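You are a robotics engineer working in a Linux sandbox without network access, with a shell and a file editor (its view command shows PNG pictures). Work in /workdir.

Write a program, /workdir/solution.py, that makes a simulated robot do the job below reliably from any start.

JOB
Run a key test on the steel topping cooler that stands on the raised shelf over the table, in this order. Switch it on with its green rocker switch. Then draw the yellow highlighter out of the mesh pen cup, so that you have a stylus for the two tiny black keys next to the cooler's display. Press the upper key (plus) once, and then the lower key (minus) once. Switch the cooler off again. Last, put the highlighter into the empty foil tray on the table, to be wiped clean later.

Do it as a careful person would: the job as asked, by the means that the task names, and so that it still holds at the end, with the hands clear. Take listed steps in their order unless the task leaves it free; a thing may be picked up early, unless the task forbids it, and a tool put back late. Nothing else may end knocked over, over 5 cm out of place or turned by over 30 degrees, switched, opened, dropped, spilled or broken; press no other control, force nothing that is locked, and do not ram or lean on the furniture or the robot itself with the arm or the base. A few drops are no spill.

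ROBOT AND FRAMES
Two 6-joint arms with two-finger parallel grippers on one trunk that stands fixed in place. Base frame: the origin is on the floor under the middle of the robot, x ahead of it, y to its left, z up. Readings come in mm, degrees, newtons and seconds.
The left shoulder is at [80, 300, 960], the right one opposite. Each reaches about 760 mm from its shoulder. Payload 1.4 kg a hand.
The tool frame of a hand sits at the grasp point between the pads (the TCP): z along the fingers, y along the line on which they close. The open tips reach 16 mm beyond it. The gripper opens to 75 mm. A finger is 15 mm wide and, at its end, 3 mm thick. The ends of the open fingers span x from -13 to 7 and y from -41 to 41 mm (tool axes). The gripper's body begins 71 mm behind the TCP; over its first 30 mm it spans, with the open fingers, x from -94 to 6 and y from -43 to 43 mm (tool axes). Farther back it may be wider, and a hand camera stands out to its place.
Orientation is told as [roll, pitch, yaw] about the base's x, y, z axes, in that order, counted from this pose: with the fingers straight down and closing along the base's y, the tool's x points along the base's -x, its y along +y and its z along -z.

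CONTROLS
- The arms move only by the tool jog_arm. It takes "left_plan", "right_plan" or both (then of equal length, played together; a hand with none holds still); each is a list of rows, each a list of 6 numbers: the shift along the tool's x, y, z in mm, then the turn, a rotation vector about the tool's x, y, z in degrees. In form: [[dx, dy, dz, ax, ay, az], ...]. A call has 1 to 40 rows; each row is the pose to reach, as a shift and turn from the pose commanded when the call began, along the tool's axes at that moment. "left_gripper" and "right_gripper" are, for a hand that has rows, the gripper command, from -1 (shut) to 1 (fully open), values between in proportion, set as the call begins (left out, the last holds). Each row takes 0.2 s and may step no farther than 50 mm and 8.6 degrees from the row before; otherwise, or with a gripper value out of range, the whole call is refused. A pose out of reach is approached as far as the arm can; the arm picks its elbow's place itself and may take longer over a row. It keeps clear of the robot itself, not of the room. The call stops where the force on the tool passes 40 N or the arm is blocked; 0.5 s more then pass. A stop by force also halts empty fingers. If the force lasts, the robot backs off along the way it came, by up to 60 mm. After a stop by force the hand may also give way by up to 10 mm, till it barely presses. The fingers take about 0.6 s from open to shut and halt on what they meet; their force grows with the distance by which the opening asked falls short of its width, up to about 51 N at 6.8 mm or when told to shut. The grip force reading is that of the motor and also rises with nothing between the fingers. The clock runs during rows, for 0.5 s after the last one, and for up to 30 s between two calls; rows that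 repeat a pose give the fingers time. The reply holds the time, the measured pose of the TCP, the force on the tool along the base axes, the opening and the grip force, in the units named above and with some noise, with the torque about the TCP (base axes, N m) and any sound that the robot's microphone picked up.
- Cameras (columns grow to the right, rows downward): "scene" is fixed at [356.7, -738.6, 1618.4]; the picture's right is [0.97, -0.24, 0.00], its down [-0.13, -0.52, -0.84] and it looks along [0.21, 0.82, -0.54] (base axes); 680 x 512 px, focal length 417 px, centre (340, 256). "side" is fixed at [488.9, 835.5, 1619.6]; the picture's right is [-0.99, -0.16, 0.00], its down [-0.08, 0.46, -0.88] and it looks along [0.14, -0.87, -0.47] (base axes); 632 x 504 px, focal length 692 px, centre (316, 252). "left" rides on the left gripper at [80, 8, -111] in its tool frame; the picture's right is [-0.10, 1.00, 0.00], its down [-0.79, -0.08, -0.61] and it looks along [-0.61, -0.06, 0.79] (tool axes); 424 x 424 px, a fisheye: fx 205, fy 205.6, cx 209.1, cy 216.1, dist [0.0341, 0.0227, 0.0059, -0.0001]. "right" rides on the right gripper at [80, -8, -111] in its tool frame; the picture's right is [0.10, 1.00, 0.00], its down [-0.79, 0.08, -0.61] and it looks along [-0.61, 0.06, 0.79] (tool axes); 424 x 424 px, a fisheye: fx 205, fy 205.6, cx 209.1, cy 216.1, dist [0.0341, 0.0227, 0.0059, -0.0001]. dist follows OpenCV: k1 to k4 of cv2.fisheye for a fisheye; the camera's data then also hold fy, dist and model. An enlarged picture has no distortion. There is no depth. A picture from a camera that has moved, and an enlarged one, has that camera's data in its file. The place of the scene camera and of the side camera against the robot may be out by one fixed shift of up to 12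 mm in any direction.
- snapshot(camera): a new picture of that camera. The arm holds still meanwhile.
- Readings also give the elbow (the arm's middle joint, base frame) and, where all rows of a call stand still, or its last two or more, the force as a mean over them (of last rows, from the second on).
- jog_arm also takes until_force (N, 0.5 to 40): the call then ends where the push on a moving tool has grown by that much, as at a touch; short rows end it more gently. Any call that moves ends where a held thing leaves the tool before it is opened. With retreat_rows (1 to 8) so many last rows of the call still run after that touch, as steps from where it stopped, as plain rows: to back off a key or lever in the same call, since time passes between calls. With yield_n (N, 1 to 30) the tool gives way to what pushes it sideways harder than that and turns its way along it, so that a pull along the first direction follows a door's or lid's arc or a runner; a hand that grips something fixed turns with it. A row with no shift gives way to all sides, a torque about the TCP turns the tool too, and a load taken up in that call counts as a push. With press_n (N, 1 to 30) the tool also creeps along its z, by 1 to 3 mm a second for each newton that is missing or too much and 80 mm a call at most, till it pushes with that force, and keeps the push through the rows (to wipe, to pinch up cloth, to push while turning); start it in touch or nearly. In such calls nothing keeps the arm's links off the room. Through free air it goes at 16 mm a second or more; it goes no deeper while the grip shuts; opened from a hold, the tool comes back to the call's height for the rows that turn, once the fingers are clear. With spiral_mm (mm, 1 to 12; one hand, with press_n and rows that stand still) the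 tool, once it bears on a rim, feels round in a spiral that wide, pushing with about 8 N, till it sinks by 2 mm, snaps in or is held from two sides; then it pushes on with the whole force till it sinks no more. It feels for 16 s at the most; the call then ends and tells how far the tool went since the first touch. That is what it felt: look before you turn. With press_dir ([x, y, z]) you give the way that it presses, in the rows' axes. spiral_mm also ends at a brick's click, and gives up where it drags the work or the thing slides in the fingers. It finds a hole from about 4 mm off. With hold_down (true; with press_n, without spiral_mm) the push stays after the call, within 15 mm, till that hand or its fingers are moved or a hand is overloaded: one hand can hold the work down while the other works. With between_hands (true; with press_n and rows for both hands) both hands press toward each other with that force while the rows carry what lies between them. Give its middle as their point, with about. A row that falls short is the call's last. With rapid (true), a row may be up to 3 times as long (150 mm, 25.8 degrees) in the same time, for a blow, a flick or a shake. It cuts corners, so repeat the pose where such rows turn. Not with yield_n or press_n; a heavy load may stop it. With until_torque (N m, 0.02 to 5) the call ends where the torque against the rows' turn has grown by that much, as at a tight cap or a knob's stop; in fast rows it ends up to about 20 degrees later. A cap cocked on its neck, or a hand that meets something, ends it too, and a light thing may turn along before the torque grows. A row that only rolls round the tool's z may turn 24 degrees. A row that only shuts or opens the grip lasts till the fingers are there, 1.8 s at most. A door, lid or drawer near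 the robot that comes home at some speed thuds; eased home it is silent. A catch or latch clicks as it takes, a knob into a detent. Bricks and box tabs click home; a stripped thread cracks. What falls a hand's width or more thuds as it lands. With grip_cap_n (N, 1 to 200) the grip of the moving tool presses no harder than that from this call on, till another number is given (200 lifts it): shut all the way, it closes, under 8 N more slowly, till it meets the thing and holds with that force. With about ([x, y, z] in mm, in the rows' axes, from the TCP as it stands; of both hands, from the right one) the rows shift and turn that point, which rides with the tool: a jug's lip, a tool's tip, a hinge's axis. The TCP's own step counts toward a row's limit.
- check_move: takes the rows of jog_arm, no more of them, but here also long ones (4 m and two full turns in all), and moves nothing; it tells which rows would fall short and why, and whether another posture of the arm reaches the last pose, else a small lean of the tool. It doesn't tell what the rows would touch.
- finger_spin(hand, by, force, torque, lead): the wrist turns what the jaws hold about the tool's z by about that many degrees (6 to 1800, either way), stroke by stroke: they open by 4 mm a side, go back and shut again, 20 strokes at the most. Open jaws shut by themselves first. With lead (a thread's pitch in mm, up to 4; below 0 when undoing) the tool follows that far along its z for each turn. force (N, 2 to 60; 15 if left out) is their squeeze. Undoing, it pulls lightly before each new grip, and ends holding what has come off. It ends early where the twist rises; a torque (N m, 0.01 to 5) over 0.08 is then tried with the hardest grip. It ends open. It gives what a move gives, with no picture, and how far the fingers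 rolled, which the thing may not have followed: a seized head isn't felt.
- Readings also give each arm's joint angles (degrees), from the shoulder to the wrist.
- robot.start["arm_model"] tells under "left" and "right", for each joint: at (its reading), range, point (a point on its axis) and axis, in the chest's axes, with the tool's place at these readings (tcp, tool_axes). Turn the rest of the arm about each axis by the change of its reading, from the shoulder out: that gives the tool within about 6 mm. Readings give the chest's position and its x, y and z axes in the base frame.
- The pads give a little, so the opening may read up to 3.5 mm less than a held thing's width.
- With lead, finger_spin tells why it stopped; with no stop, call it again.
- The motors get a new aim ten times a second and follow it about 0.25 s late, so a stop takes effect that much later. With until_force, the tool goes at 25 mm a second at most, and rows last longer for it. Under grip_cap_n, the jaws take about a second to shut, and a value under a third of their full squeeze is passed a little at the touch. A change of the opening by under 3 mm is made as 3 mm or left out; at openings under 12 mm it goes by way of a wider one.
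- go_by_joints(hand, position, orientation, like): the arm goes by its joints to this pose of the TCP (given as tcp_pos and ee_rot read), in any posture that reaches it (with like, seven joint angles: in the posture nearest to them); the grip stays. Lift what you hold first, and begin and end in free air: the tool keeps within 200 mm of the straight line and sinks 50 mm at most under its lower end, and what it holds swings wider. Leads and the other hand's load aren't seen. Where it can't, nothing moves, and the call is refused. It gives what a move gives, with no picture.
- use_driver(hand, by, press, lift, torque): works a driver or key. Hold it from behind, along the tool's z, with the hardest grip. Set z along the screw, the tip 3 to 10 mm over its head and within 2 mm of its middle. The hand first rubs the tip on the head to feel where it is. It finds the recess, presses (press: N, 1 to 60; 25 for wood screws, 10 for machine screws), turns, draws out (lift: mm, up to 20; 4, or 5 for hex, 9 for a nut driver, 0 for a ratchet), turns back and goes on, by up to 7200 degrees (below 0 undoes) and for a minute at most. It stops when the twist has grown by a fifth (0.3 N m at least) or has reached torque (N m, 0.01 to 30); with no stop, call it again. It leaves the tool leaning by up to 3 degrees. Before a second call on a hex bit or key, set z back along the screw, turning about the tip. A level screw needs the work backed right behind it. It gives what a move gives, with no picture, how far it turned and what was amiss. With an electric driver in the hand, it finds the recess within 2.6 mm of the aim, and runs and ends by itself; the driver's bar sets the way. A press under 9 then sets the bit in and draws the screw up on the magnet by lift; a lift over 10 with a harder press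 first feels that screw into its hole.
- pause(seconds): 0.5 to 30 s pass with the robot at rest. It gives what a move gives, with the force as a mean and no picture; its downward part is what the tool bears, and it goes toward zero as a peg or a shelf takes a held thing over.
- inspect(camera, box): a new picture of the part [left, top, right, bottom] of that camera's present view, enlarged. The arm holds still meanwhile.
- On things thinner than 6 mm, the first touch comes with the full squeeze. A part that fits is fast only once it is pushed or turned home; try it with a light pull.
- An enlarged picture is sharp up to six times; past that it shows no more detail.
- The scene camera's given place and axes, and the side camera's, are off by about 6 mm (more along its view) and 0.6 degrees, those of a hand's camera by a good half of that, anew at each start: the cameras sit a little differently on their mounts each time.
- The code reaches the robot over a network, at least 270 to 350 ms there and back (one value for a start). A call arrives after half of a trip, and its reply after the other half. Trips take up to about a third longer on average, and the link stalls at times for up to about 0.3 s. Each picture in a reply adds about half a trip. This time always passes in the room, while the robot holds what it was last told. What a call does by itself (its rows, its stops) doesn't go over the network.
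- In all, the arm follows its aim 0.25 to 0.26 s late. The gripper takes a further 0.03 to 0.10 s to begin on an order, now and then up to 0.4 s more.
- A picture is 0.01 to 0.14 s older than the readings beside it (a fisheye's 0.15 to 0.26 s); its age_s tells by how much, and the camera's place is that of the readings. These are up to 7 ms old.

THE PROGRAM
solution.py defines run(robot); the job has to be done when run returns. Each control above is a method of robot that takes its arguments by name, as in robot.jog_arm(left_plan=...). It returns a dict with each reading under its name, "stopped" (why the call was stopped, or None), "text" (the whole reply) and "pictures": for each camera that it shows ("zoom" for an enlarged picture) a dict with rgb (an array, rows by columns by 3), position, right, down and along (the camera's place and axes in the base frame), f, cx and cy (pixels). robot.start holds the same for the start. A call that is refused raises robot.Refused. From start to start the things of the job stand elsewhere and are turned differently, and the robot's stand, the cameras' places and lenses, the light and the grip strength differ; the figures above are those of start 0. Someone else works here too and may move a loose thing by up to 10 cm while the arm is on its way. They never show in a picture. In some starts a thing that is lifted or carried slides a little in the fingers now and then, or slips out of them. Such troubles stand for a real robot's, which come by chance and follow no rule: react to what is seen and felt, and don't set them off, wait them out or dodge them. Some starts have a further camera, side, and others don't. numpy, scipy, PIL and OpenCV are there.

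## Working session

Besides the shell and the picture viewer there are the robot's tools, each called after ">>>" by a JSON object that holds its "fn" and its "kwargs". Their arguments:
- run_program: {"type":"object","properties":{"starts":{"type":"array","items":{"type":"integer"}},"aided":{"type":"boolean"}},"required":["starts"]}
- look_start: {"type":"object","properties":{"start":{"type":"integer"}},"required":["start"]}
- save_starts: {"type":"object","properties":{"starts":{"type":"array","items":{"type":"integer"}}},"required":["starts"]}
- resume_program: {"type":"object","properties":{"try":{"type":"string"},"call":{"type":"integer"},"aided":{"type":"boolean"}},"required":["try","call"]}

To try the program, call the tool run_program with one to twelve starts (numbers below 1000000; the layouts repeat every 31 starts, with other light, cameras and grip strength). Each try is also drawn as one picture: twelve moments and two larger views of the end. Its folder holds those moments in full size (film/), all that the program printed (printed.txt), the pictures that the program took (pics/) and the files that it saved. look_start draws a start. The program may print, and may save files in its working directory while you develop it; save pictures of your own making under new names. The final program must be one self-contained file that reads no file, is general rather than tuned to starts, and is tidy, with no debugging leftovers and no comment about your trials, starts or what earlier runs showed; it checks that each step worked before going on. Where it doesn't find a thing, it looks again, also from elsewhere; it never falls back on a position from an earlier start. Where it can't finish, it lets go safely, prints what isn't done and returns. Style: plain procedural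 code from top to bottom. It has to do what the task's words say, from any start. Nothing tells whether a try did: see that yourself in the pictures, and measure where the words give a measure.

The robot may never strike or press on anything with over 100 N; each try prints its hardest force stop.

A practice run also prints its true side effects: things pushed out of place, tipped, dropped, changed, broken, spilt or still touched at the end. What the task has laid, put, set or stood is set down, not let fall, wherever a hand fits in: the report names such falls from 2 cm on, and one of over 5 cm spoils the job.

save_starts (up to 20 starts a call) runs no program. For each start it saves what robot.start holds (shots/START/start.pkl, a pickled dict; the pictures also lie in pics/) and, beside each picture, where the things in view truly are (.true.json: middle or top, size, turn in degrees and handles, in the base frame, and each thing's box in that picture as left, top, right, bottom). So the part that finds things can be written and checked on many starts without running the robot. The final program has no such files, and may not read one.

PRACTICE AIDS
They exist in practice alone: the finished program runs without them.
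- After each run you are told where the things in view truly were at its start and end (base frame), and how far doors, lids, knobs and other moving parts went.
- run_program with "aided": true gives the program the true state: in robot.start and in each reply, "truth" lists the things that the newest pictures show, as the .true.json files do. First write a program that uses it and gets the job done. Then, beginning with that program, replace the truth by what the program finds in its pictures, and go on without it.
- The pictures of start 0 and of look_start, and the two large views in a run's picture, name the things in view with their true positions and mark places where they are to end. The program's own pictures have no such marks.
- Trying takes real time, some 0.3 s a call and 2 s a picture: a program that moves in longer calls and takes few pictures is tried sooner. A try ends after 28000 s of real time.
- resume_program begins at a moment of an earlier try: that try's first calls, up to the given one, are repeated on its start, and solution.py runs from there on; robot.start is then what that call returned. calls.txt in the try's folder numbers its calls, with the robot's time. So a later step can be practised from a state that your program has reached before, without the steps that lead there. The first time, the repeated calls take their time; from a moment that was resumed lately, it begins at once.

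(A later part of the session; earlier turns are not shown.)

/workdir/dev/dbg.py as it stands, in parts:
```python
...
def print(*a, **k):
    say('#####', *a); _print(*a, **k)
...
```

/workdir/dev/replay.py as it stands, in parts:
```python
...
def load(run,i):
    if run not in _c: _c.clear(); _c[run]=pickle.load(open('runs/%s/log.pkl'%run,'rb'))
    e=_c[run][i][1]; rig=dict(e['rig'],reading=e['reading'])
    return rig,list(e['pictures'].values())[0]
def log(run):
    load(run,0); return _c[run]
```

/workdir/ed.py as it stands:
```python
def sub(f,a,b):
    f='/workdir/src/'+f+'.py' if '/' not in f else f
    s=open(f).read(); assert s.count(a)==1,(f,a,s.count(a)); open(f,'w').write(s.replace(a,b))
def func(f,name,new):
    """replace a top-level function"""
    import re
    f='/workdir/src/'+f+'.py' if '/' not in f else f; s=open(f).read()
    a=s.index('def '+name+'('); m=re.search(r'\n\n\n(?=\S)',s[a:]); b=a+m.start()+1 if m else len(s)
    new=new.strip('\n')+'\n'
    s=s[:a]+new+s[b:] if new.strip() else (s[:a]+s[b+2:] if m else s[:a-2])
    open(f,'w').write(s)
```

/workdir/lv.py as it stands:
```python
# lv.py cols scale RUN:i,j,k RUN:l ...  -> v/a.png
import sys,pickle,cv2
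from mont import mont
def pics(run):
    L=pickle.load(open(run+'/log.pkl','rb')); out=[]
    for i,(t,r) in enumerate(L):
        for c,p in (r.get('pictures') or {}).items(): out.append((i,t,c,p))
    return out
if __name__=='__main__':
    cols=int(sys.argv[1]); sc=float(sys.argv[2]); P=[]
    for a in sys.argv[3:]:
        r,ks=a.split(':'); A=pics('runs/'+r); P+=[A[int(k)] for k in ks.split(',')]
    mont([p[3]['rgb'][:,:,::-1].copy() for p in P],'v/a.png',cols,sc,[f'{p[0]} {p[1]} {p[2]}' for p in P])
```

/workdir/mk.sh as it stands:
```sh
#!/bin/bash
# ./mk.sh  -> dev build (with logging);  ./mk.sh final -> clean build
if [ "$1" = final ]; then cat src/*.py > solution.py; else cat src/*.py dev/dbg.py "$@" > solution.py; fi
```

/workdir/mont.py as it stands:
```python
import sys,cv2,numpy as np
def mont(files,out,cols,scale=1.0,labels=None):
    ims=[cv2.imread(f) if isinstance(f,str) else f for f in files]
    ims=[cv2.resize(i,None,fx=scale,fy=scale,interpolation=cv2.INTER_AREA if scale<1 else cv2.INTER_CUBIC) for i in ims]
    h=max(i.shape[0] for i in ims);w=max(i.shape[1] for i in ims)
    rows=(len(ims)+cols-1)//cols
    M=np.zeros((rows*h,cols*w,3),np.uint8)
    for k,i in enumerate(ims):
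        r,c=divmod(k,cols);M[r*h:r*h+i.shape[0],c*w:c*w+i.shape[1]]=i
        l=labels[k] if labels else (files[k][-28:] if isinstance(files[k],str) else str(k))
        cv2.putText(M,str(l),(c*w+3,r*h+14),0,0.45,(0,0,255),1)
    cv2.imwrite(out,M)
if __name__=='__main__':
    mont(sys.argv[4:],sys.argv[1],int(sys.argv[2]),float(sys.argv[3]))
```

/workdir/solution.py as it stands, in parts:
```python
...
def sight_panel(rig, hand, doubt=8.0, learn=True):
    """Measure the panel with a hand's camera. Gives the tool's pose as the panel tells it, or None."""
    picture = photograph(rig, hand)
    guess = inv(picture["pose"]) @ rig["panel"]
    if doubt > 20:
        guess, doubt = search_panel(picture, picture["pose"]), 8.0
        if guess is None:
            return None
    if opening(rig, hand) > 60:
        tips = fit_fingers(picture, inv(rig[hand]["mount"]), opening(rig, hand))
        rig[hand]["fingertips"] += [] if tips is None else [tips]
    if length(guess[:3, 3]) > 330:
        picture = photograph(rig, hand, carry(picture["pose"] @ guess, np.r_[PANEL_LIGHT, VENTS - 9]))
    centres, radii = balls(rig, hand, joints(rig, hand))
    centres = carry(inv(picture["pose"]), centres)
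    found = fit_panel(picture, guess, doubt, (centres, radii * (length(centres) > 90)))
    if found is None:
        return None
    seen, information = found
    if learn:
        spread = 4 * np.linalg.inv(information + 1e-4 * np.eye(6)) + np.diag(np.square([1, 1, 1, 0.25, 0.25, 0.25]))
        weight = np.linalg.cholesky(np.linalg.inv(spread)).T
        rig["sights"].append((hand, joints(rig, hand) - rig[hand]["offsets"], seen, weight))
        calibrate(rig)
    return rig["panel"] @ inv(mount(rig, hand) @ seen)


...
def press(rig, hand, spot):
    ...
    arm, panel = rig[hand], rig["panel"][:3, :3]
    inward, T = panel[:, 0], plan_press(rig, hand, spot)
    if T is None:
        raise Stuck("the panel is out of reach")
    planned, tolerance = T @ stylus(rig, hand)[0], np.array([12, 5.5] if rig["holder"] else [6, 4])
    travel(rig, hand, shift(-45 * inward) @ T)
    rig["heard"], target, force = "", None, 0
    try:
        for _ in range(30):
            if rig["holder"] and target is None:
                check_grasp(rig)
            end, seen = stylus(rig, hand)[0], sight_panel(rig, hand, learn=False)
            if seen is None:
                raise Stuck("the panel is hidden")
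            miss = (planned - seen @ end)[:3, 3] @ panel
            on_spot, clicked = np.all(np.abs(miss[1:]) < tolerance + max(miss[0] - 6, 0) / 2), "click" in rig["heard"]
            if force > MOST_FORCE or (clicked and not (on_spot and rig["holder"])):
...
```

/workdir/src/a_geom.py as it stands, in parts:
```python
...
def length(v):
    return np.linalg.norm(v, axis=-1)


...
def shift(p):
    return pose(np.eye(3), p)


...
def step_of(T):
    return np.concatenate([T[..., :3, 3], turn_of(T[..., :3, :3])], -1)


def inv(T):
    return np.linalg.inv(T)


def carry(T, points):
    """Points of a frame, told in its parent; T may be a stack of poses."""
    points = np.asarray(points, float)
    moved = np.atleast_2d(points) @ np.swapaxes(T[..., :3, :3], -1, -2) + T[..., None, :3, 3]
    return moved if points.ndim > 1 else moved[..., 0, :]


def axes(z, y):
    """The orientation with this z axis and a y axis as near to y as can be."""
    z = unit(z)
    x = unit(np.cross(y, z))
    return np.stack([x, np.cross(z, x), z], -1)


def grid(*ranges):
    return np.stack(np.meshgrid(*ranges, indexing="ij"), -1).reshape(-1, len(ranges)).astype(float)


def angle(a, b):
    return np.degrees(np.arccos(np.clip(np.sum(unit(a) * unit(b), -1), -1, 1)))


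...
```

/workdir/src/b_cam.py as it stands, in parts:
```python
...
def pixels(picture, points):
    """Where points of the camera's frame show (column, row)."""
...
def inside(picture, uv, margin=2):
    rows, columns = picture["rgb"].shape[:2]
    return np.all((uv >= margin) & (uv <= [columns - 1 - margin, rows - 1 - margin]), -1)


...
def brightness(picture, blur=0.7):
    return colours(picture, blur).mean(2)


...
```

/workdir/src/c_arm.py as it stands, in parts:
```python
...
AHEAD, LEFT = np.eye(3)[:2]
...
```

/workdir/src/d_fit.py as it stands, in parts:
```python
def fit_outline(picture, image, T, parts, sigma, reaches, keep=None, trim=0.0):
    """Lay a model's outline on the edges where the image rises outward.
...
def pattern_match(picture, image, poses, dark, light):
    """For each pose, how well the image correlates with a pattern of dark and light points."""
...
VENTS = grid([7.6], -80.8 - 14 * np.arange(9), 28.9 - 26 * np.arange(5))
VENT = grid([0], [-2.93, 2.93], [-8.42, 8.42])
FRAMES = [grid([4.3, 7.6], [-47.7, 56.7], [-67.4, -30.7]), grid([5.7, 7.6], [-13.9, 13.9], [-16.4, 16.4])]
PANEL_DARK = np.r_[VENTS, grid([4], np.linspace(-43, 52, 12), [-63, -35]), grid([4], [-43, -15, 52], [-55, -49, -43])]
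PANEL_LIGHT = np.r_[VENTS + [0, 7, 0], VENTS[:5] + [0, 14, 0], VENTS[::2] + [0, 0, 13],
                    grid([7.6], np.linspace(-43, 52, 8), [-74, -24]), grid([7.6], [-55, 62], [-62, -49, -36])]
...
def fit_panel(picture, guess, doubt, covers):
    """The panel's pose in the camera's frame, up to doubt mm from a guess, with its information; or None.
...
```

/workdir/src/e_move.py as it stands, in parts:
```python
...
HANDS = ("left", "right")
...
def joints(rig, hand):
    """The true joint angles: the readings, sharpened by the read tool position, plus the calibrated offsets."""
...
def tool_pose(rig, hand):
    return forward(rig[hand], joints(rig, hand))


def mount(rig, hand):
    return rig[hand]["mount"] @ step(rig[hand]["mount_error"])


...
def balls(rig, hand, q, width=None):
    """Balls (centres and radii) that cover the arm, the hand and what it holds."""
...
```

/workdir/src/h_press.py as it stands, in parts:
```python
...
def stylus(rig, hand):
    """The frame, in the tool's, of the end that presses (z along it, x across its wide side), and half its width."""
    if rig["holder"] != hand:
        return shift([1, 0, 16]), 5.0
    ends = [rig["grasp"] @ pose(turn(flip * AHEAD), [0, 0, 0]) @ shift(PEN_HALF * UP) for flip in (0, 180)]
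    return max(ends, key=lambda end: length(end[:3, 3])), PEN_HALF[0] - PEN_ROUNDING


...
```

```bash
cd /workdir && cat dev/replay.py && cat src/d_fit.py
```

```text
import sys,pickle; sys.path.insert(0,'.'); sys.path.insert(0,'dev')
from solution import *
np.set_printoptions(suppress=True,linewidth=200,precision=1)
_c={}
def load(run,i):
    if run not in _c: _c.clear(); _c[run]=pickle.load(open('runs/%s/log.pkl'%run,'rb'))
    e=_c[run][i][1]; rig=dict(e['rig'],reading=e['reading'])
    return rig,list(e['pictures'].values())[0]
def log(run):
    load(run,0); return _c[run]


def fit_outline(picture, image, T, parts, sigma, reaches, keep=None, trim=0.0):
    """Lay a model's outline on the edges where the image rises outward.

    sigma is the doubt about the given pose (shift and turn in the model's frame), reaches the search widths in mm.
    Gives the pose, the share of the outline that met an edge, and the pose's information matrix.
    """
    prior = T
    scale = picture["f"] / length(carry(T, np.concatenate(parts).mean(0)))
    coarse = max(1.0, scale / 2)
    for reach in reaches:
        points, normals, _ = outline(picture, T, parts, 2.5 * coarse, trim * coarse)
        uv = pixels(picture, carry(T, points))
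        used = inside(picture, uv, 4) & (keep(points, uv) if keep else True)
        if used.sum() < 12:
            return T, 0.0, np.zeros((6, 6))
        edges, rise = find_edges(image, uv[used], normals[used], np.ceil(2 * reach * max(scale, 1)) / 2)
        clear = rise > max(0.3 * np.percentile(rise, 75), 1e-3)
        points, normals, edges = points[used][clear], normals[used][clear], edges[clear]

        def misses(d):
            return np.sum((pixels(picture, carry(T @ step(d), points)) - edges) * normals, -1) / coarse

        for _ in range(5):
            miss = misses(np.zeros(6))
            slope = (misses(1e-3 * np.eye(6)) - miss).T / 1e-3
            weight = 1 / (1 + (miss / (0.4 * max(reach, 1))) ** 2)
            information = slope.T @ (slope * weight[:, None])
            pull = slope.T @ (miss * weight) + step_of(inv(prior) @ T) / np.square(sigma)
            T = T @ step(-np.linalg.solve(information + np.diag(1 / np.square(sigma)), pull))
    return T, np.sum(np.abs(misses(np.zeros(6))) < 0.8) / used.sum(), information


def pattern_match(picture, image, poses, dark, light):
    """For each pose, how well the image correlates with a pattern of dark and light points."""
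    pattern = np.r_[np.zeros(len(dark)), np.ones(len(light))]
    scores = []
    for chunk in np.array_split(poses, 1 + len(poses) // 3000):
        uv = pixels(picture, carry(chunk, np.r_[dark, light]))
        seen, values = inside(picture, uv), sample(image, uv)
        mean = (values * seen).sum(1, keepdims=True) / (seen.sum(1, keepdims=True) + 1e-6)
        scores.append(unit((values - mean) * seen) @ unit(pattern - pattern.mean()))
    return np.concatenate(scores)


# ---------------------------------------------------------------- the cooler's panel
# Its frame lies in the rocker's middle: x into the cooler, y to the left, z up.

TABLE_Z = 850.0
ROCKER_Z = 1250.0
ROCKER_ON = np.array([-4.6, 0.0, 9.5])
ROCKER_OFF = np.array([-4.6, 0.0, -9.5])
PLUS_KEY = np.array([-4.0, -29.5, -39.3])
MINUS_KEY = np.array([-4.0, -29.5, -58.3])
VENTS = grid([7.6], -80.8 - 14 * np.arange(9), 28.9 - 26 * np.arange(5))
VENT = grid([0], [-2.93, 2.93], [-8.42, 8.42])
FRAMES = [grid([4.3, 7.6], [-47.7, 56.7], [-67.4, -30.7]), grid([5.7, 7.6], [-13.9, 13.9], [-16.4, 16.4])]
PANEL_DARK = np.r_[VENTS, grid([4], np.linspace(-43, 52, 12), [-63, -35]), grid([4], [-43, -15, 52], [-55, -49, -43])]
PANEL_LIGHT = np.r_[VENTS + [0, 7, 0], VENTS[:5] + [0, 14, 0], VENTS[::2] + [0, 0, 13],
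                    grid([7.6], np.linspace(-43, 52, 8), [-74, -24]), grid([7.6], [-55, 62], [-62, -49, -36])]


def search_panel(picture, camera):
    """The panel's pose in the camera's frame, sought round every green spot; None if it isn't there."""
    rgb = colours(picture)
    green = (rgb[..., 1] - rgb[..., 0] > 0.15 * (rgb[..., 1] + rgb[..., 0] + 20)) & (rgb[..., 1] > rgb[..., 2] + 4)
    gray = brightness(picture)
    for blob in blobs(green, 8):
        ray = rays(picture, blob.mean(0))
        way = camera[:3, :3] @ ray
        depths = np.geomspace(130, 1100, 130)
        depths = depths[np.abs(camera[2, 3] + depths * way[2] - ROCKER_Z) < 30 + 0.12 * depths]
        depths = depths[np.abs(np.log(np.sqrt(len(blob)) * depths / picture["f"] / 20)) < 0.6]
        if not len(depths):
            continue
        trials = grid(depths, heading(way) + np.arange(-66, 67, 6), [-4, 0, 4], np.arange(-8, 9, 2))
        R = turn(trials[:, 1:2] * UP) @ turn(trials[:, 2:3] * LEFT) @ turn(trials[:, 3:] * AHEAD)
        poses = pose(camera[:3, :3].T @ R, trials[:, :1] * ray)
        scores = pattern_match(picture, gray, poses, PANEL_DARK, PANEL_LIGHT)
        if scores.max() > 0.55:
            return poses[np.argmax(scores)]
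    return None


def fit_panel(picture, guess, doubt, covers):
    """The panel's pose in the camera's frame, up to doubt mm from a guess, with its information; or None.

    covers are balls (centres in the camera's frame, and radii) that hide a part of it.
    """
    def shown(points):
        return (angle(carry(guess, points)[:, None], covers[0]) > np.degrees(covers[1] / length(covers[0]))).all(1)

    gray = brightness(picture)
    span = np.linspace(-doubt, doubt, 2 * int(doubt / 2.5) + 1)
    poses = shift(grid(span, span, [-doubt / 2, 0, doubt / 2]) @ axes(guess[:3, 3], LEFT).T) @ guess
    scores = pattern_match(picture, gray, poses, PANEL_DARK[shown(PANEL_DARK)], PANEL_LIGHT[shown(PANEL_LIGHT)])
    parts = FRAMES + list(VENTS[shown(VENTS), None] + VENT)
    T, share, information = fit_outline(picture, gray, poses[scores.argmax()], parts,
                                        [20, 20, 20, 3, 3, 3], (4, 3, 2, 1.2), trim=1)
    return (T, information) if share > 0.4 else None


# ---------------------------------------------------------------- the fingers, as their camera sees them

FINGERTIP = np.array([6.3, 0.0, 15.6])
FINGER = FINGERTIP + [[0, 0, 0], [0, 1.4, 0], [-10, 0, 0], [-10, 1.4, 0], [-18, 0, -8], [2, 0, -25], [2, 6, -25]]


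def fit_fingers(picture, tool, width):
    """Where the point midway between the fingertips lies in the camera's frame; None if they don't stand out."""
    parts = [(FINGER + [0, width / 2, 0]) * [1, side, 1] for side in (-1, 1)]
    gray = np.log(brightness(picture) + 30)

    def near_tip(points, uv=None):
        return (points - FINGERTIP) @ [0.85, 0, 0.52] > -10.5

    points, normals, _ = outline(picture, tool, parts, 1.5)
    points, normals = points[near_tip(points)], normals[near_tip(points)]
    poses = shift(grid(np.arange(-11, 11.1, 0.7), np.arange(-11, 11.1, 0.7), np.arange(-14, 15, 2))) @ tool
    uv = pixels(picture, carry(poses, points))
    width = 1.2 * picture["f"] / 205
    contrast = np.minimum(sample(gray, uv + width * normals) - sample(gray, uv - width * normals), 0.4).mean(1)
    T, share, _ = fit_outline(picture, brightness(picture), poses[np.argmax(contrast)], parts,
                              [8, 8, 8, 0.01, 0.01, 0.01], (1, 0.7), near_tip)
    return carry(T, FINGERTIP) if share > 0.68 else None
```

```bash
cd /workdir && cat > t50.py <<'E'
import sys; sys.path.insert(0,'dev')
from replay import *
import glob
def reading(run,i):
    rig,p=load(run,i)
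    hand=[h for h in HANDS if h in log(run)[i][1]['pictures']][0]
    guess=inv(p['pose'])@rig['panel']
    c,r=balls(rig,hand,joints(rig,hand)); c=carry(inv(p['pose']),c)
    f=fit_panel(p,guess,8.0,(c,r*(length(c)>90)))
    if f is None: return None
    seen=rig['panel']@inv(mount(rig,hand)@f[0]); end=stylus(rig,hand)[0]
    return ((seen@end-tool_pose(rig,hand)@end)[:3,3])@rig['panel'][:3,:3], step_of(inv(tool_pose(rig,hand))@seen)[3:]
if __name__=='__main__':
  for run in sys.argv[1:]:
    L=log(run); out=[]
    tr=open('runs/%s/trace.txt'%run).read().split('\n')
    idx=[int(l.split()[1]) for l in tr if l.startswith('  pic') and len(l.split())==2]
    D=[]
    for i in idx:
        r=reading(run,i)
        D.append(np.r_[i,r[0],r[1]] if r is not None else np.r_[i,np.full(6,np.nan)])
    D=np.array(D); big=np.nanmax(np.abs(D[:,1:4]),1)>7
    print(run,len(D),'median',np.nanmedian(D[:,1:4],0),'p90 abs',np.nanpercentile(np.abs(D[:,1:4]),90,axis=0),'rot',np.nanpercentile(length(D[:,4:]),90).round(1))
    for d in D[big]: print('    ',d)
E
python3 t50.py $(ls runs | grep ^021_)
```

```text
021_start10551 57 median [-0.2 -2.1  0.2] p90 abs [1.4 4.5 1.7] rot 0.9
021_start11613 43 median [ 0.1 -3.4  1.1] p90 abs [1.2 4.7 2. ] rot 1.6
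021_start12707 47 median [-0.5 -2.5  0.4] p90 abs [1.2 4.3 0.9] rot 1.4
021_start13790 53 median [0.6 0.5 1. ] p90 abs [1.4 3.9 1.4] rot 1.6
021_start14866 43 median [ 0.1 -0.7  0.3] p90 abs [1.5 4.6 1.1] rot 1.6
021_start3101 39 median [ 0.1  2.9 -1. ] p90 abs [1.3 3.3 2.1] rot 0.9
021_start4157 52 median [0.8 2.2 0.2] p90 abs [1.9 3.4 0.6] rot 0.6
021_start5210 28 median [-1.2 -3.9  1. ] p90 abs [5.2 6.6 2.2] rot 3.1
     [35.  -8.8 -6.2  1.   0.7  1.1 -0.7]
     [ 51.  -24.6 -10.2   8.   -4.7   7.8   2.9]
     [68.  -5.3 -7.1  0.6  1.4 -0.4 -1. ]
021_start6283 39 median [0.3 3.1 0.1] p90 abs [1.3 3.5 0.4] rot 1.9
021_start7345 45 median [ 0.7 -2.8  1.2] p90 abs [1.7 4.4 2.3] rot 2.0
021_start8402 81 median [-0.1  2.2 -0.7] p90 abs [1.4 2.9 1.1] rot 0.8
021_start9478 52 median [ 0.1 -3.9  0.8] p90 abs [1.6 5.3 2.4] rot 2.4
```

```bash
cd /workdir && python3 lv.py 3 1 021_start5210:35,50,51
```

```text
(no output)
```

View /workdir/v/a.png

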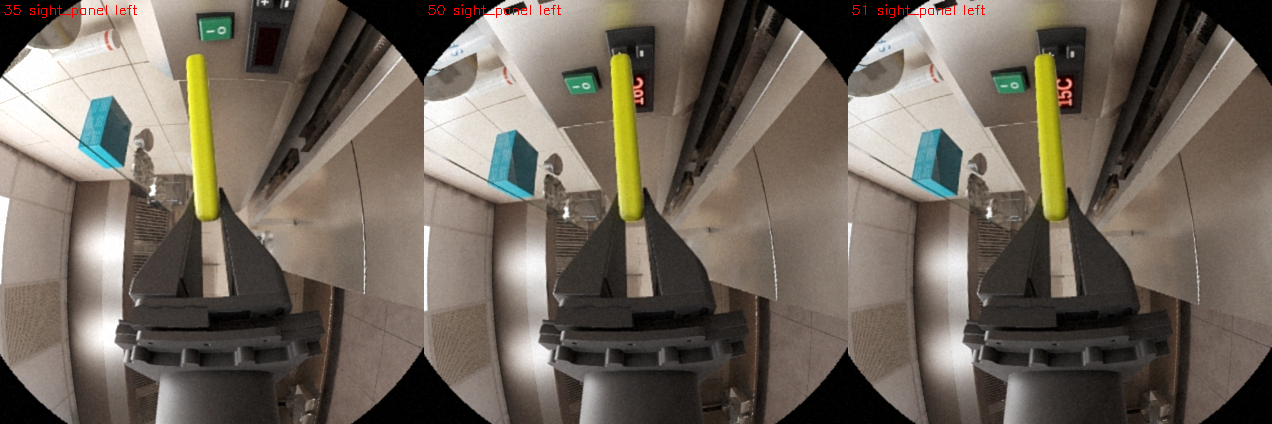

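```bash
cd /workdir && cat > t51.py <<'E'
import sys; sys.path.insert(0,'dev')
from replay import *
from multiprocessing import Pool
def fitp(picture, guess, doubt, covers, sigma, usekeep):
    def shown(points, uv=None):
        return (angle(carry(guess, points)[:, None], covers[0]) > np.degrees(covers[1] / length(covers[0]))).all(1)
    gray = brightness(picture)
    span = np.linspace(-doubt, doubt, 2 * int(doubt / 2.5) + 1)
    poses = shift(grid(span, span, [-doubt / 2, 0, doubt / 2]) @ axes(guess[:3, 3], LEFT).T) @ guess
    scores = pattern_match(picture, gray, poses, PANEL_DARK[shown(PANEL_DARK)], PANEL_LIGHT[shown(PANEL_LIGHT)])
    parts = FRAMES + list(VENTS[shown(VENTS), None] + VENT)
    T, share, information = fit_outline(picture, gray, poses[scores.argmax()], parts, sigma, (4, 3, 2, 1.2), shown if usekeep else None, trim=1)
    return T, share, inside(picture, pixels(picture, carry(guess, VENTS[shown(VENTS)]))).sum()
VAR=[([20,20,20,3,3,3],0),([20,20,20,3,3,3],1),([2,2,2,.5,.5,.5],0),([2,2,2,.5,.5,.5],1),([1,2,2,.3,.3,.3],1)]
def one(run):
    try: L=log(run)
    except Exception: return run,None
    tr=open('runs/%s/trace.txt'%run).read().split('\n')
    idx=[int(l.split()[1]) for l in tr if l.startswith('  pic') and len(l.split())==2]
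    D=[]
    for i in idx:
        rig,p=load(run,i)
        hand=[h for h in HANDS if h in L[i][1]['pictures']][0]
        guess=inv(p['pose'])@rig['panel']
        c,r=balls(rig,hand,joints(rig,hand)); c=carry(inv(p['pose']),c)
        row=[]
        for s,k in VAR:
            T,share,n=fitp(p,guess,8.0,(c,r*(length(c)>90)),s,k)
            seen=rig['panel']@inv(mount(rig,hand)@T); end=stylus(rig,hand)[0]
            row.append(np.r_[((seen@end-tool_pose(rig,hand)@end)[:3,3])@rig['panel'][:3,:3], length(step_of(inv(tool_pose(rig,hand))@seen)[3:]),share,n,i])
        D.append(row)
    return run,np.array(D)
if __name__=='__main__':
    R=dict(Pool(8).map(one,sys.argv[1:]))
    pickle.dump(R,open('v/t51.pkl','wb'))
    for run,D in R.items():
        if D is None or not len(D): continue
        print(run,len(D),'vents',np.percentile(D[:,0,5],[0,50]),' | '.join('max %4.1f jit %3.1f sh %.2f'%(length(D[:,v,:3]).max(), np.median(length(np.diff(D[:,v,:3],axis=0))), D[:,v,4].min()) for v in range(len(VAR))))
E
nproc; OMP_NUM_THREADS=1 python3 t51.py $(ls runs | grep -E "^(019|020|021)_")
```

```text
2
019_start66 41 vents [20. 35.] max  4.6 jit 0.4 sh 0.82 | max  4.5 jit 0.4 sh 0.82 | max  3.7 jit 0.4 sh 0.82 | max  3.7 jit 0.4 sh 0.82 | max  3.6 jit 0.4 sh 0.84
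019_start70 41 vents [0. 9.] max  6.3 jit 0.4 sh 0.59 | max  6.3 jit 0.4 sh 0.64 | max  4.7 jit 0.4 sh 0.62 | max  4.7 jit 0.4 sh 0.65 | max  5.0 jit 0.5 sh 0.55
019_start71 56 vents [ 8. 36.] max  5.7 jit 0.4 sh 0.68 | max  5.7 jit 0.4 sh 0.69 | max  5.0 jit 0.6 sh 0.69 | max  5.0 jit 0.6 sh 0.70 | max  4.6 jit 0.7 sh 0.71
019_start73 42 vents [0. 0.] max 10.5 jit 0.6 sh 0.61 | max 10.5 jit 0.6 sh 0.65 | max  6.7 jit 1.0 sh 0.62 | max  6.7 jit 0.9 sh 0.66 | max  5.7 jit 1.2 sh 0.65
019_start74 43 vents [ 0. 16.] max  5.1 jit 0.3 sh 0.61 | max  5.1 jit 0.3 sh 0.61 | max  5.2 jit 0.3 sh 0.62 | max  5.2 jit 0.3 sh 0.62 | max  5.3 jit 0.4 sh 0.61
019_start85 46 vents [0. 1.] max  6.2 jit 0.4 sh 0.71 | max  6.2 jit 0.5 sh 0.71 | max  5.9 jit 0.4 sh 0.71 | max  5.9 jit 0.4 sh 0.71 | max  5.7 jit 0.4 sh 0.69
020_start15 46 vents [ 0. 14.] max  6.1 jit 0.4 sh 0.71 | max  6.1 jit 0.4 sh 0.74 | max  5.3 jit 0.4 sh 0.70 | max  5.3 jit 0.4 sh 0.73 | max  5.3 jit 0.4 sh 0.73
020_start18 45 vents [ 6. 14.] max  4.5 jit 0.5 sh 0.81 | max  4.5 jit 0.5 sh 0.82 | max  4.5 jit 0.5 sh 0.79 | max  4.5 jit 0.5 sh 0.80 | max  4.5 jit 0.6 sh 0.81
020_start21 12 vents [ 9. 11.] max  3.1 jit 0.3 sh 0.85 | max  3.2 jit 0.4 sh 0.86 | max  3.8 jit 0.4 sh 0.77 | max  3.9 jit 0.4 sh 0.79 | max  3.9 jit 0.4 sh 0.74
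020_start24 22 vents [17. 28.] max  3.1 jit 0.6 sh 0.77 | max  3.1 jit 0.5 sh 0.82 | max  3.0 jit 0.5 sh 0.77 | max  3.0 jit 0.5 sh 0.82 | max  3.5 jit 0.7 sh 0.82
020_start26 45 vents [ 6. 16.] max  5.3 jit 0.4 sh 0.72 | max  5.3 jit 0.4 sh 0.73 | max  4.5 jit 0.4 sh 0.71 | max  4.5 jit 0.4 sh 0.71 | max  4.1 jit 0.4 sh 0.68
020_start3 50 vents [ 9. 36.] max  4.4 jit 0.4 sh 0.71 | max  4.4 jit 0.4 sh 0.71 | max  4.1 jit 0.4 sh 0.71 | max  4.1 jit 0.4 sh 0.71 | max  3.7 jit 0.4 sh 0.71
020_start5 59 vents [17. 45.] max  4.1 jit 0.4 sh 0.77 | max  4.1 jit 0.4 sh 0.77 | max  4.1 jit 0.4 sh 0.76 | max  4.1 jit 0.4 sh 0.77 | max  4.2 jit 0.4 sh 0.77
020_start7 80 vents [15. 32.] max  4.7 jit 0.6 sh 0.66 | max  4.7 jit 0.5 sh 0.80 | max  4.6 jit 0.5 sh 0.66 | max  4.6 jit 0.5 sh 0.81 | max  4.3 jit 0.5 sh 0.80
021_start10551 57 vents [ 0. 18.] max  7.5 jit 0.5 sh 0.54 | max  7.5 jit 0.5 sh 0.56 | max  5.0 jit 0.5 sh 0.55 | max  5.0 jit 0.5 sh 0.56 | max  4.8 jit 0.5 sh 0.55
021_start11613 43 vents [ 0. 11.] max  6.1 jit 0.5 sh 0.68 | max  6.1 jit 0.4 sh 0.72 | max  4.9 jit 0.4 sh 0.69 | max  4.9 jit 0.5 sh 0.72 | max  4.8 jit 0.4 sh 0.59
021_start12707 47 vents [ 0. 12.] max  5.2 jit 0.4 sh 0.64 | max  5.2 jit 0.4 sh 0.68 | max  4.2 jit 0.5 sh 0.65 | max  4.3 jit 0.5 sh 0.67 | max  4.2 jit 0.6 sh 0.67
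021_start13790 53 vents [ 6. 19.] max  5.4 jit 0.4 sh 0.74 | max  5.4 jit 0.4 sh 0.75 | max  5.0 jit 0.4 sh 0.74 | max  5.0 jit 0.4 sh 0.75 | max  4.6 jit 0.5 sh 0.75
021_start14866 43 vents [ 7. 16.] max  5.4 jit 0.4 sh 0.77 | max  5.4 jit 0.4 sh 0.79 | max  4.5 jit 0.4 sh 0.76 | max  4.5 jit 0.4 sh 0.79 | max  4.2 jit 0.5 sh 0.80
021_start3101 39 vents [ 3. 23.] max  6.2 jit 0.5 sh 0.61 | max  6.2 jit 0.5 sh 0.65 | max  5.9 jit 0.4 sh 0.61 | max  5.9 jit 0.4 sh 0.64 | max  5.7 jit 0.4 sh 0.63
021_start4157 52 vents [10. 36.] max  3.9 jit 0.3 sh 0.77 | max  3.9 jit 0.3 sh 0.77 | max  3.5 jit 0.4 sh 0.77 | max  3.5 jit 0.4 sh 0.77 | max  3.2 jit 0.4 sh 0.77
021_start5210 28 vents [0. 0.] max 27.8 jit 1.0 sh 0.48 | max 10.9 jit 0.9 sh 0.57 | max  6.9 jit 1.3 sh 0.66 | max  6.7 jit 1.3 sh 0.60 | max  6.2 jit 1.6 sh 0.54
021_start6283 39 vents [ 9. 27.] max  4.0 jit 0.4 sh 0.82 | max  4.0 jit 0.4 sh 0.82 | max  4.0 jit 0.5 sh 0.79 | max  4.0 jit 0.4 sh 0.80 | max  4.0 jit 0.6 sh 0.79
021_start7345 45 vents [ 0. 11.] max  5.7 jit 0.3 sh 0.70 | max  5.7 jit 0.4 sh 0.69 | max  5.1 jit 0.4 sh 0.68 | max  5.1 jit 0.4 sh 0.65 | max  4.9 jit 0.4 sh 0.55
021_start8402 81 vents [3. 6.] max  5.7 jit 0.5 sh 0.64 | max  5.7 jit 0.5 sh 0.68 | max  5.7 jit 0.4 sh 0.64 | max  5.7 jit 0.4 sh 0.67 | max  5.7 jit 0.4 sh 0.62
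021_start9478 52 vents [0. 6.] max  6.6 jit 0.7 sh 0.68 | max  6.6 jit 0.7 sh 0.72 | max  6.2 jit 0.7 sh 0.72 | max  6.2 jit 0.6 sh 0.73 | max  5.9 jit 0.7 sh 0.70
```

```bash
cd /workdir && sed -i 's/^VAR=.*/VAR=[([20,20,20,3,3,3],0),([4,4,4,.6,.6,.6],0),([3,3,3,.45,.45,.45],0),([20,20,20,.5,.5,.5],0)]/' t51.py && OMP_NUM_THREADS=1 python3 t51.py 019_start73 021_start5210 021_start10551 021_start9478 019_start70 021_start8402 && python3 - <<'E'
import pickle,numpy as np
np.set_printoptions(suppress=True,linewidth=200,precision=1)
R=pickle.load(open('/workdir/v/t51.pkl','rb'))
for r,D in R.items(): print(r,[ (D[:,v,:3]-D[:,0,:3]).mean(0) for v in (1,2,3)])
E
```

```text
019_start73 42 vents [0. 0.] max 10.5 jit 0.6 sh 0.61 | max  8.1 jit 0.6 sh 0.61 | max  7.4 jit 0.7 sh 0.61 | max  9.1 jit 0.6 sh 0.61
021_start5210 28 vents [0. 0.] max 27.8 jit 1.0 sh 0.48 | max  7.6 jit 0.7 sh 0.65 | max  7.7 jit 0.7 sh 0.65 | max  8.2 jit 0.6 sh 0.65
021_start10551 57 vents [ 0. 18.] max  7.5 jit 0.5 sh 0.54 | max  6.0 jit 0.4 sh 0.55 | max  5.7 jit 0.4 sh 0.54 | max  7.1 jit 0.4 sh 0.55
021_start9478 52 vents [0. 6.] max  6.6 jit 0.7 sh 0.68 | max  6.4 jit 0.7 sh 0.72 | max  6.3 jit 0.7 sh 0.72 | max  6.5 jit 0.6 sh 0.71
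019_start70 41 vents [0. 9.] max  6.3 jit 0.4 sh 0.59 | max  5.8 jit 0.4 sh 0.60 | max  5.3 jit 0.4 sh 0.61 | max  7.5 jit 0.4 sh 0.59
021_start8402 81 vents [3. 6.] max  5.7 jit 0.5 sh 0.64 | max  5.7 jit 0.4 sh 0.64 | max  5.7 jit 0.4 sh 0.64 | max  5.7 jit 0.4 sh 0.64
019_start73 [array([-0.2,  0. , -0.3]), array([-0.2,  0.1, -0.3]), array([-0.3, -0.1, -0.3])]
021_start5210 [array([ 0.7,  0.3, -0.2]), array([ 0.8,  0.3, -0.3]), array([ 0.4,  0.1, -0.2])]
021_start10551 [array([ 0. ,  0. , -0.1]), array([ 0. ,  0. , -0.1]), array([-0.1, -0. , -0.1])]
021_start9478 [array([-0.3, -0.1, -0.3]), array([-0.3, -0.1, -0.4]), array([-0.4, -0.1, -0.3])]
019_start70 [array([ 0. ,  0. , -0.1]), array([ 0.1,  0.1, -0.2]), array([-0.1, -0. , -0.2])]
021_start8402 [array([-0.1,  0. , -0.1]), array([-0.1,  0. , -0.1]), array([-0.1,  0. , -0.1])]
```

```bash
cd /workdir && python3 - <<'E'
from ed import *
sub('d_fit','def fit_panel(picture, guess, doubt, covers):','def fit_panel(picture, guess, doubt, sigma, covers):')
sub('d_fit','''poses[scores.argmax()], parts,
                                        [20, 20, 20, 3, 3, 3], (4, 3, 2, 1.2), trim=1)''','''poses[scores.argmax()], parts, sigma, (4, 3, 2, 1.2), trim=1)''')
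sub('f_panel','''    found = fit_panel(picture, guess, doubt, (centres,''','''    sigma = np.repeat([20, 3] if learn else [4, 0.6], 3)
    found = fit_panel(picture, guess, doubt, sigma, (centres,''')
sub('h_press','for _ in range(30):','for _ in range(42):')
E
grep -n "fit_panel(" src/*.py; ./mk.sh final; python3 -c "import solution"; awk 'length>120' solution.py | wc -l; cat src/a_geom.py src/b_cam.py src/c_arm.py
```

```text
src/d_fit.py:86:def fit_panel(picture, guess, doubt, sigma, covers):
src/f_panel.py:41:    found = fit_panel(picture, guess, doubt, sigma, (centres, radii * (length(centres) > 90)))
0
"""Key test on the topping cooler: switch on, press plus and minus with the highlighter, switch off, lay it in the tray.

The arms are soft and their readings are off, so each arm is first calibrated on the cooler's panel, and every grasp
and press is led by the hand's camera. Each step is checked (by the display, the keys' click, the grip or a picture)
and begun anew after a setback.
"""
import cv2
import numpy as np
from scipy import ndimage
from scipy.optimize import least_squares
from scipy.spatial.transform import Rotation

# ---------------------------------------------------------------- geometry (mm, degrees)

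UP = np.array([0.0, 0.0, 1.0])
FINGERS_DOWN = np.diag([-1.0, 1.0, -1.0])


def unit(v):
    v = np.asarray(v, float)
    return v / (np.linalg.norm(v, axis=-1, keepdims=True) + 1e-12)


def length(v):
    return np.linalg.norm(v, axis=-1)


def turn(vector):
    return Rotation.from_rotvec(np.radians(vector)).as_matrix()


def turn_of(R):
    return np.degrees(Rotation.from_matrix(R).as_rotvec())


def pose(R, p):
    R, p = np.asarray(R, float), np.asarray(p, float)
    T = np.zeros(np.broadcast_shapes(R.shape[:-2], p.shape[:-1]) + (4, 4))
    T[..., :3, :3], T[..., :3, 3], T[..., 3, 3] = R, p, 1
    return T


def shift(p):
    return pose(np.eye(3), p)


def step(d):
    """The pose of a shift d[:3] and a turn d[3:]."""
    d = np.asarray(d, float)
    return pose(turn(d[..., 3:]), d[..., :3])


def step_of(T):
    return np.concatenate([T[..., :3, 3], turn_of(T[..., :3, :3])], -1)


def inv(T):
    return np.linalg.inv(T)


def carry(T, points):
    """Points of a frame, told in its parent; T may be a stack of poses."""
    points = np.asarray(points, float)
    moved = np.atleast_2d(points) @ np.swapaxes(T[..., :3, :3], -1, -2) + T[..., None, :3, 3]
    return moved if points.ndim > 1 else moved[..., 0, :]


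def axes(z, y):
    """The orientation with this z axis and a y axis as near to y as can be."""
    z = unit(z)
    x = unit(np.cross(y, z))
    return np.stack([x, np.cross(z, x), z], -1)


def grid(*ranges):
    return np.stack(np.meshgrid(*ranges, indexing="ij"), -1).reshape(-1, len(ranges)).astype(float)


def angle(a, b):
    return np.degrees(np.arccos(np.clip(np.sum(unit(a) * unit(b), -1), -1, 1)))


def heading(v):
    return np.degrees(np.arctan2(v[..., 1], v[..., 0]))


def box_distance(points, half):
    """How far points lie outside a box round the origin (below 0: inside)."""
    beyond = np.abs(points) - half
    return length(np.maximum(beyond, 0)) + np.minimum(beyond.max(-1), 0)


# ---------------------------------------------------------------- pictures

def camera_pose(picture):
    R = np.c_[picture["right"], picture["down"], picture["along"]]
    return pose(Rotation.from_matrix(R).as_matrix(), picture["position"])


def focal_lengths(picture):
    return [picture["f"], picture.get("fy", picture["f"])]


def fisheye_radius(picture, theta):
    k = picture["dist"]
    return theta * np.polyval([k[3], k[2], k[1], k[0], 1], theta ** 2)


def pixels(picture, points):
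    """Where points of the camera's frame show (column, row)."""
    xy, z = points[..., :2], points[..., 2:]
    if picture.get("model") == "fisheye":
        r = length(xy)[..., None] + 1e-9
        xy = xy / r * fisheye_radius(picture, np.arctan2(r, z))
    else:
        xy = xy / np.maximum(z, 1e-3)
    return xy * focal_lengths(picture) + [picture["cx"] - 0.5, picture["cy"] - 0.5]


def rays(picture, uv):
    """Unit directions, in the camera's frame, of these pixels."""
    xy = (np.asarray(uv, float) + 0.5 - [picture["cx"], picture["cy"]]) / focal_lengths(picture)
    r = length(xy)[..., None] + 1e-9
    if picture.get("model") == "fisheye":
        table = np.linspace(0, 1.6, 400)
        theta = np.interp(r, fisheye_radius(picture, table), table)
    else:
        theta = np.arctan(r)
    return np.concatenate([xy / r * np.sin(theta), np.cos(theta)], -1)


def room_rays(picture, uv):
    return rays(picture, uv) @ picture["pose"][:3, :3].T


def inside(picture, uv, margin=2):
    rows, columns = picture["rgb"].shape[:2]
    return np.all((uv >= margin) & (uv <= [columns - 1 - margin, rows - 1 - margin]), -1)


def sample(image, uv):
    return ndimage.map_coordinates(image, [uv[..., 1], uv[..., 0]], order=1, mode="nearest")


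def colours(picture, blur=0.7):
    return cv2.GaussianBlur(picture["rgb"].astype(np.float32), (0, 0), blur)


def brightness(picture, blur=0.7):
    return colours(picture, blur).mean(2)


def blobs(mask, least):
    """The connected patches of a mask as arrays of pixels, the largest first."""
    count, labels, stats, _ = cv2.connectedComponentsWithStats(mask.astype(np.uint8))
    order = sorted(range(1, count), key=lambda i: -stats[i, cv2.CC_STAT_AREA])
    return [np.argwhere(labels == i)[:, ::-1] for i in order[:12] if stats[i, cv2.CC_STAT_AREA] >= least]


def outline(picture, T, parts, spacing=3.0, trim=0.0):
    """Points on the silhouettes of convex parts, their outward normals in the picture and their part numbers."""
    points, ahead, owner = [], [], []
    for number, part in enumerate(parts):
        seen = carry(T, part)
        flat = seen @ axes(seen.mean(0), [0.01, 1, 0])
        hull = cv2.convexHull((1000 * flat[:, :2] / flat[:, 2:]).astype(np.float32), returnPoints=False).ravel()
        ring = np.r_[hull, hull[0]]
        sides = length(np.diff(pixels(picture, seen[ring]), axis=0)) + 1e-9
        ends = np.r_[0, np.cumsum(sides)]
        at = np.arange(spacing / 2, ends[-1], max(spacing, ends[-1] / 400))
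        side = np.searchsorted(ends, at) - 1
        keep = np.minimum(at - ends[side], ends[side + 1] - at) >= trim
        at, side = at[keep], side[keep]
        first, last = part[ring[side]], part[ring[side + 1]]
        points.append(first + (last - first) * ((at - ends[side]) / sides[side])[:, None])
        ahead.append(unit(last - first))
        owner.append(np.full(len(at), number))
    points, ahead = np.concatenate(points), np.concatenate(ahead)
    tangent = unit(pixels(picture, carry(T, points + 0.05 * ahead)) - pixels(picture, carry(T, points)))
    return points, tangent[:, ::-1] * [1, -1], np.concatenate(owner)


def find_edges(image, uv, normals, reach):
    """Along each normal, the place where the image rises most steeply, and that rise."""
    offsets = np.arange(-reach - 1, reach + 1.01, 0.5)
    profile = sample(image, uv[:, None] + offsets[:, None] * normals[:, None])
    rise = ndimage.gaussian_filter1d(profile, 1.2, axis=1, order=1, mode="nearest") * 2
    best = 1 + np.argmax((rise * (1 - 0.3 * np.abs(offsets) / (reach + 1)))[:, 1:-1], 1)
    before, peak, after = (rise[np.arange(len(uv)), best + k] for k in (-1, 0, 1))
    fine = np.clip(0.5 * (before - after) / np.minimum(before - 2 * peak + after, -1e-6), -1, 1)
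    return uv + (offsets[best] + 0.5 * fine)[:, None] * normals, np.where(np.abs(offsets[best]) <= reach, peak, 0)


# ---------------------------------------------------------------- the arms' kinematics

JOINTS = [0, 1, 3, 4, 5, 6]
FINGERS_AHEAD = turn([0, -90, 0]) @ FINGERS_DOWN
AHEAD, LEFT = np.eye(3)[:2]


def arm_geometry(start, hand):
    """The links as complex numbers (outward, up) in the arm's plane at zero joint angles."""
    model, chest = start["arm_model"][hand], np.array(start["chest position"])
    q = np.array(model["at"])[JOINTS]
    point, axis = np.array(model["point"])[JOINTS] + chest, unit(np.array(model["axis"])[JOINTS])
    R = np.array(model["tool_axes"]).T
    wrist = point[5] + axis[5] * ((point[4] - point[5]) @ axis[5])
    outward = np.cross(axis[1], UP)
    links = np.diff([point[0], point[1], point[2], point[3], wrist], axis=0) @ (outward + 1j * UP)
    links = links * np.exp(1j * np.radians(np.r_[0, np.cumsum(q[1:4])]))
    swing_axis = turn(axis[1] * (q[1:4].sum() - 90)) @ UP
    signs = np.sign([axis[0] @ UP, 1, 1, 1, axis[4] @ swing_axis, axis[5] @ R[:, 2]])
    limits = np.array(model["range"], float)[JOINTS]
    limits[2, 0] = np.degrees(np.angle(links[2] / links[1]))
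    return dict(foot=point[0], links=links, signs=signs, limits=limits, tcp=R.T @ (model["tcp"] + chest - wrist))


def skeleton(arm, q):
    """Shoulder, elbow and the two wrist points."""
    yaw = np.radians(q[..., 0] * arm["signs"][0])[..., None]
    pitch = np.concatenate([np.zeros_like(yaw), np.cumsum(q[..., 1:4], -1)], -1)
    plane = np.cumsum(arm["links"] * np.exp(-1j * np.radians(pitch)), -1)
    return arm["foot"] + np.stack([plane.real * np.cos(yaw), plane.real * np.sin(yaw), plane.imag], -1)


def forward(arm, q):
    q = np.asarray(q, float)
    a = (q - [0, 0, 0, 0, 90, 0]) * arm["signs"]
    R = (turn(a[..., :1] * UP) @ turn((a[..., 1:4].sum(-1, keepdims=True) - 90) * LEFT)
         @ turn(a[..., 4:5] * UP) @ turn(a[..., 5:] * AHEAD) @ FINGERS_AHEAD)
    return pose(R, skeleton(arm, q)[..., 3, :] + R @ arm["tcp"])


def inverse(arm, T):
    """Joint angles for a pose, and the degrees to spare at the nearest joint limit (below 0: out of reach)."""
    R = T[..., :3, :3]
    wrist = T[..., :3, 3] - R @ arm["tcp"] - arm["foot"]
    yaw = heading(wrist)
    M = turn(-yaw[..., None] * UP) @ R @ FINGERS_AHEAD.T
    pitch = np.degrees(np.arctan2(-M[..., 2, 0], M[..., 0, 0])) + 90
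    swing = np.degrees(np.arcsin(np.clip(M[..., 1, 0], -1, 1)))
    roll = np.degrees(np.arctan2(-M[..., 1, 2], M[..., 1, 1]))
    shoulder, upper, fore, short = arm["links"]
    span = length(wrist[..., :2]) + 1j * wrist[..., 2] - shoulder - short * np.exp(-1j * np.radians(pitch))
    bend = np.arccos(np.clip((abs(span) ** 2 - abs(upper) ** 2 - abs(fore) ** 2) / (2 * abs(upper * fore)), -1, 1))
    elbow = bend + np.angle(fore / upper)
    lift = np.degrees(np.angle((upper + fore * np.exp(-1j * elbow)) / span))
    elbow = np.degrees(elbow)
    q = np.stack([yaw, lift, elbow, pitch - lift - elbow, swing, roll], -1) * arm["signs"] + [0, 0, 0, 0, 90, 0]
    spare = np.minimum(q - arm["limits"][:, 0], arm["limits"][:, 1] - q).min(-1)
    return q, spare - np.maximum(abs(span) - abs(upper) - abs(fore), 0)
```

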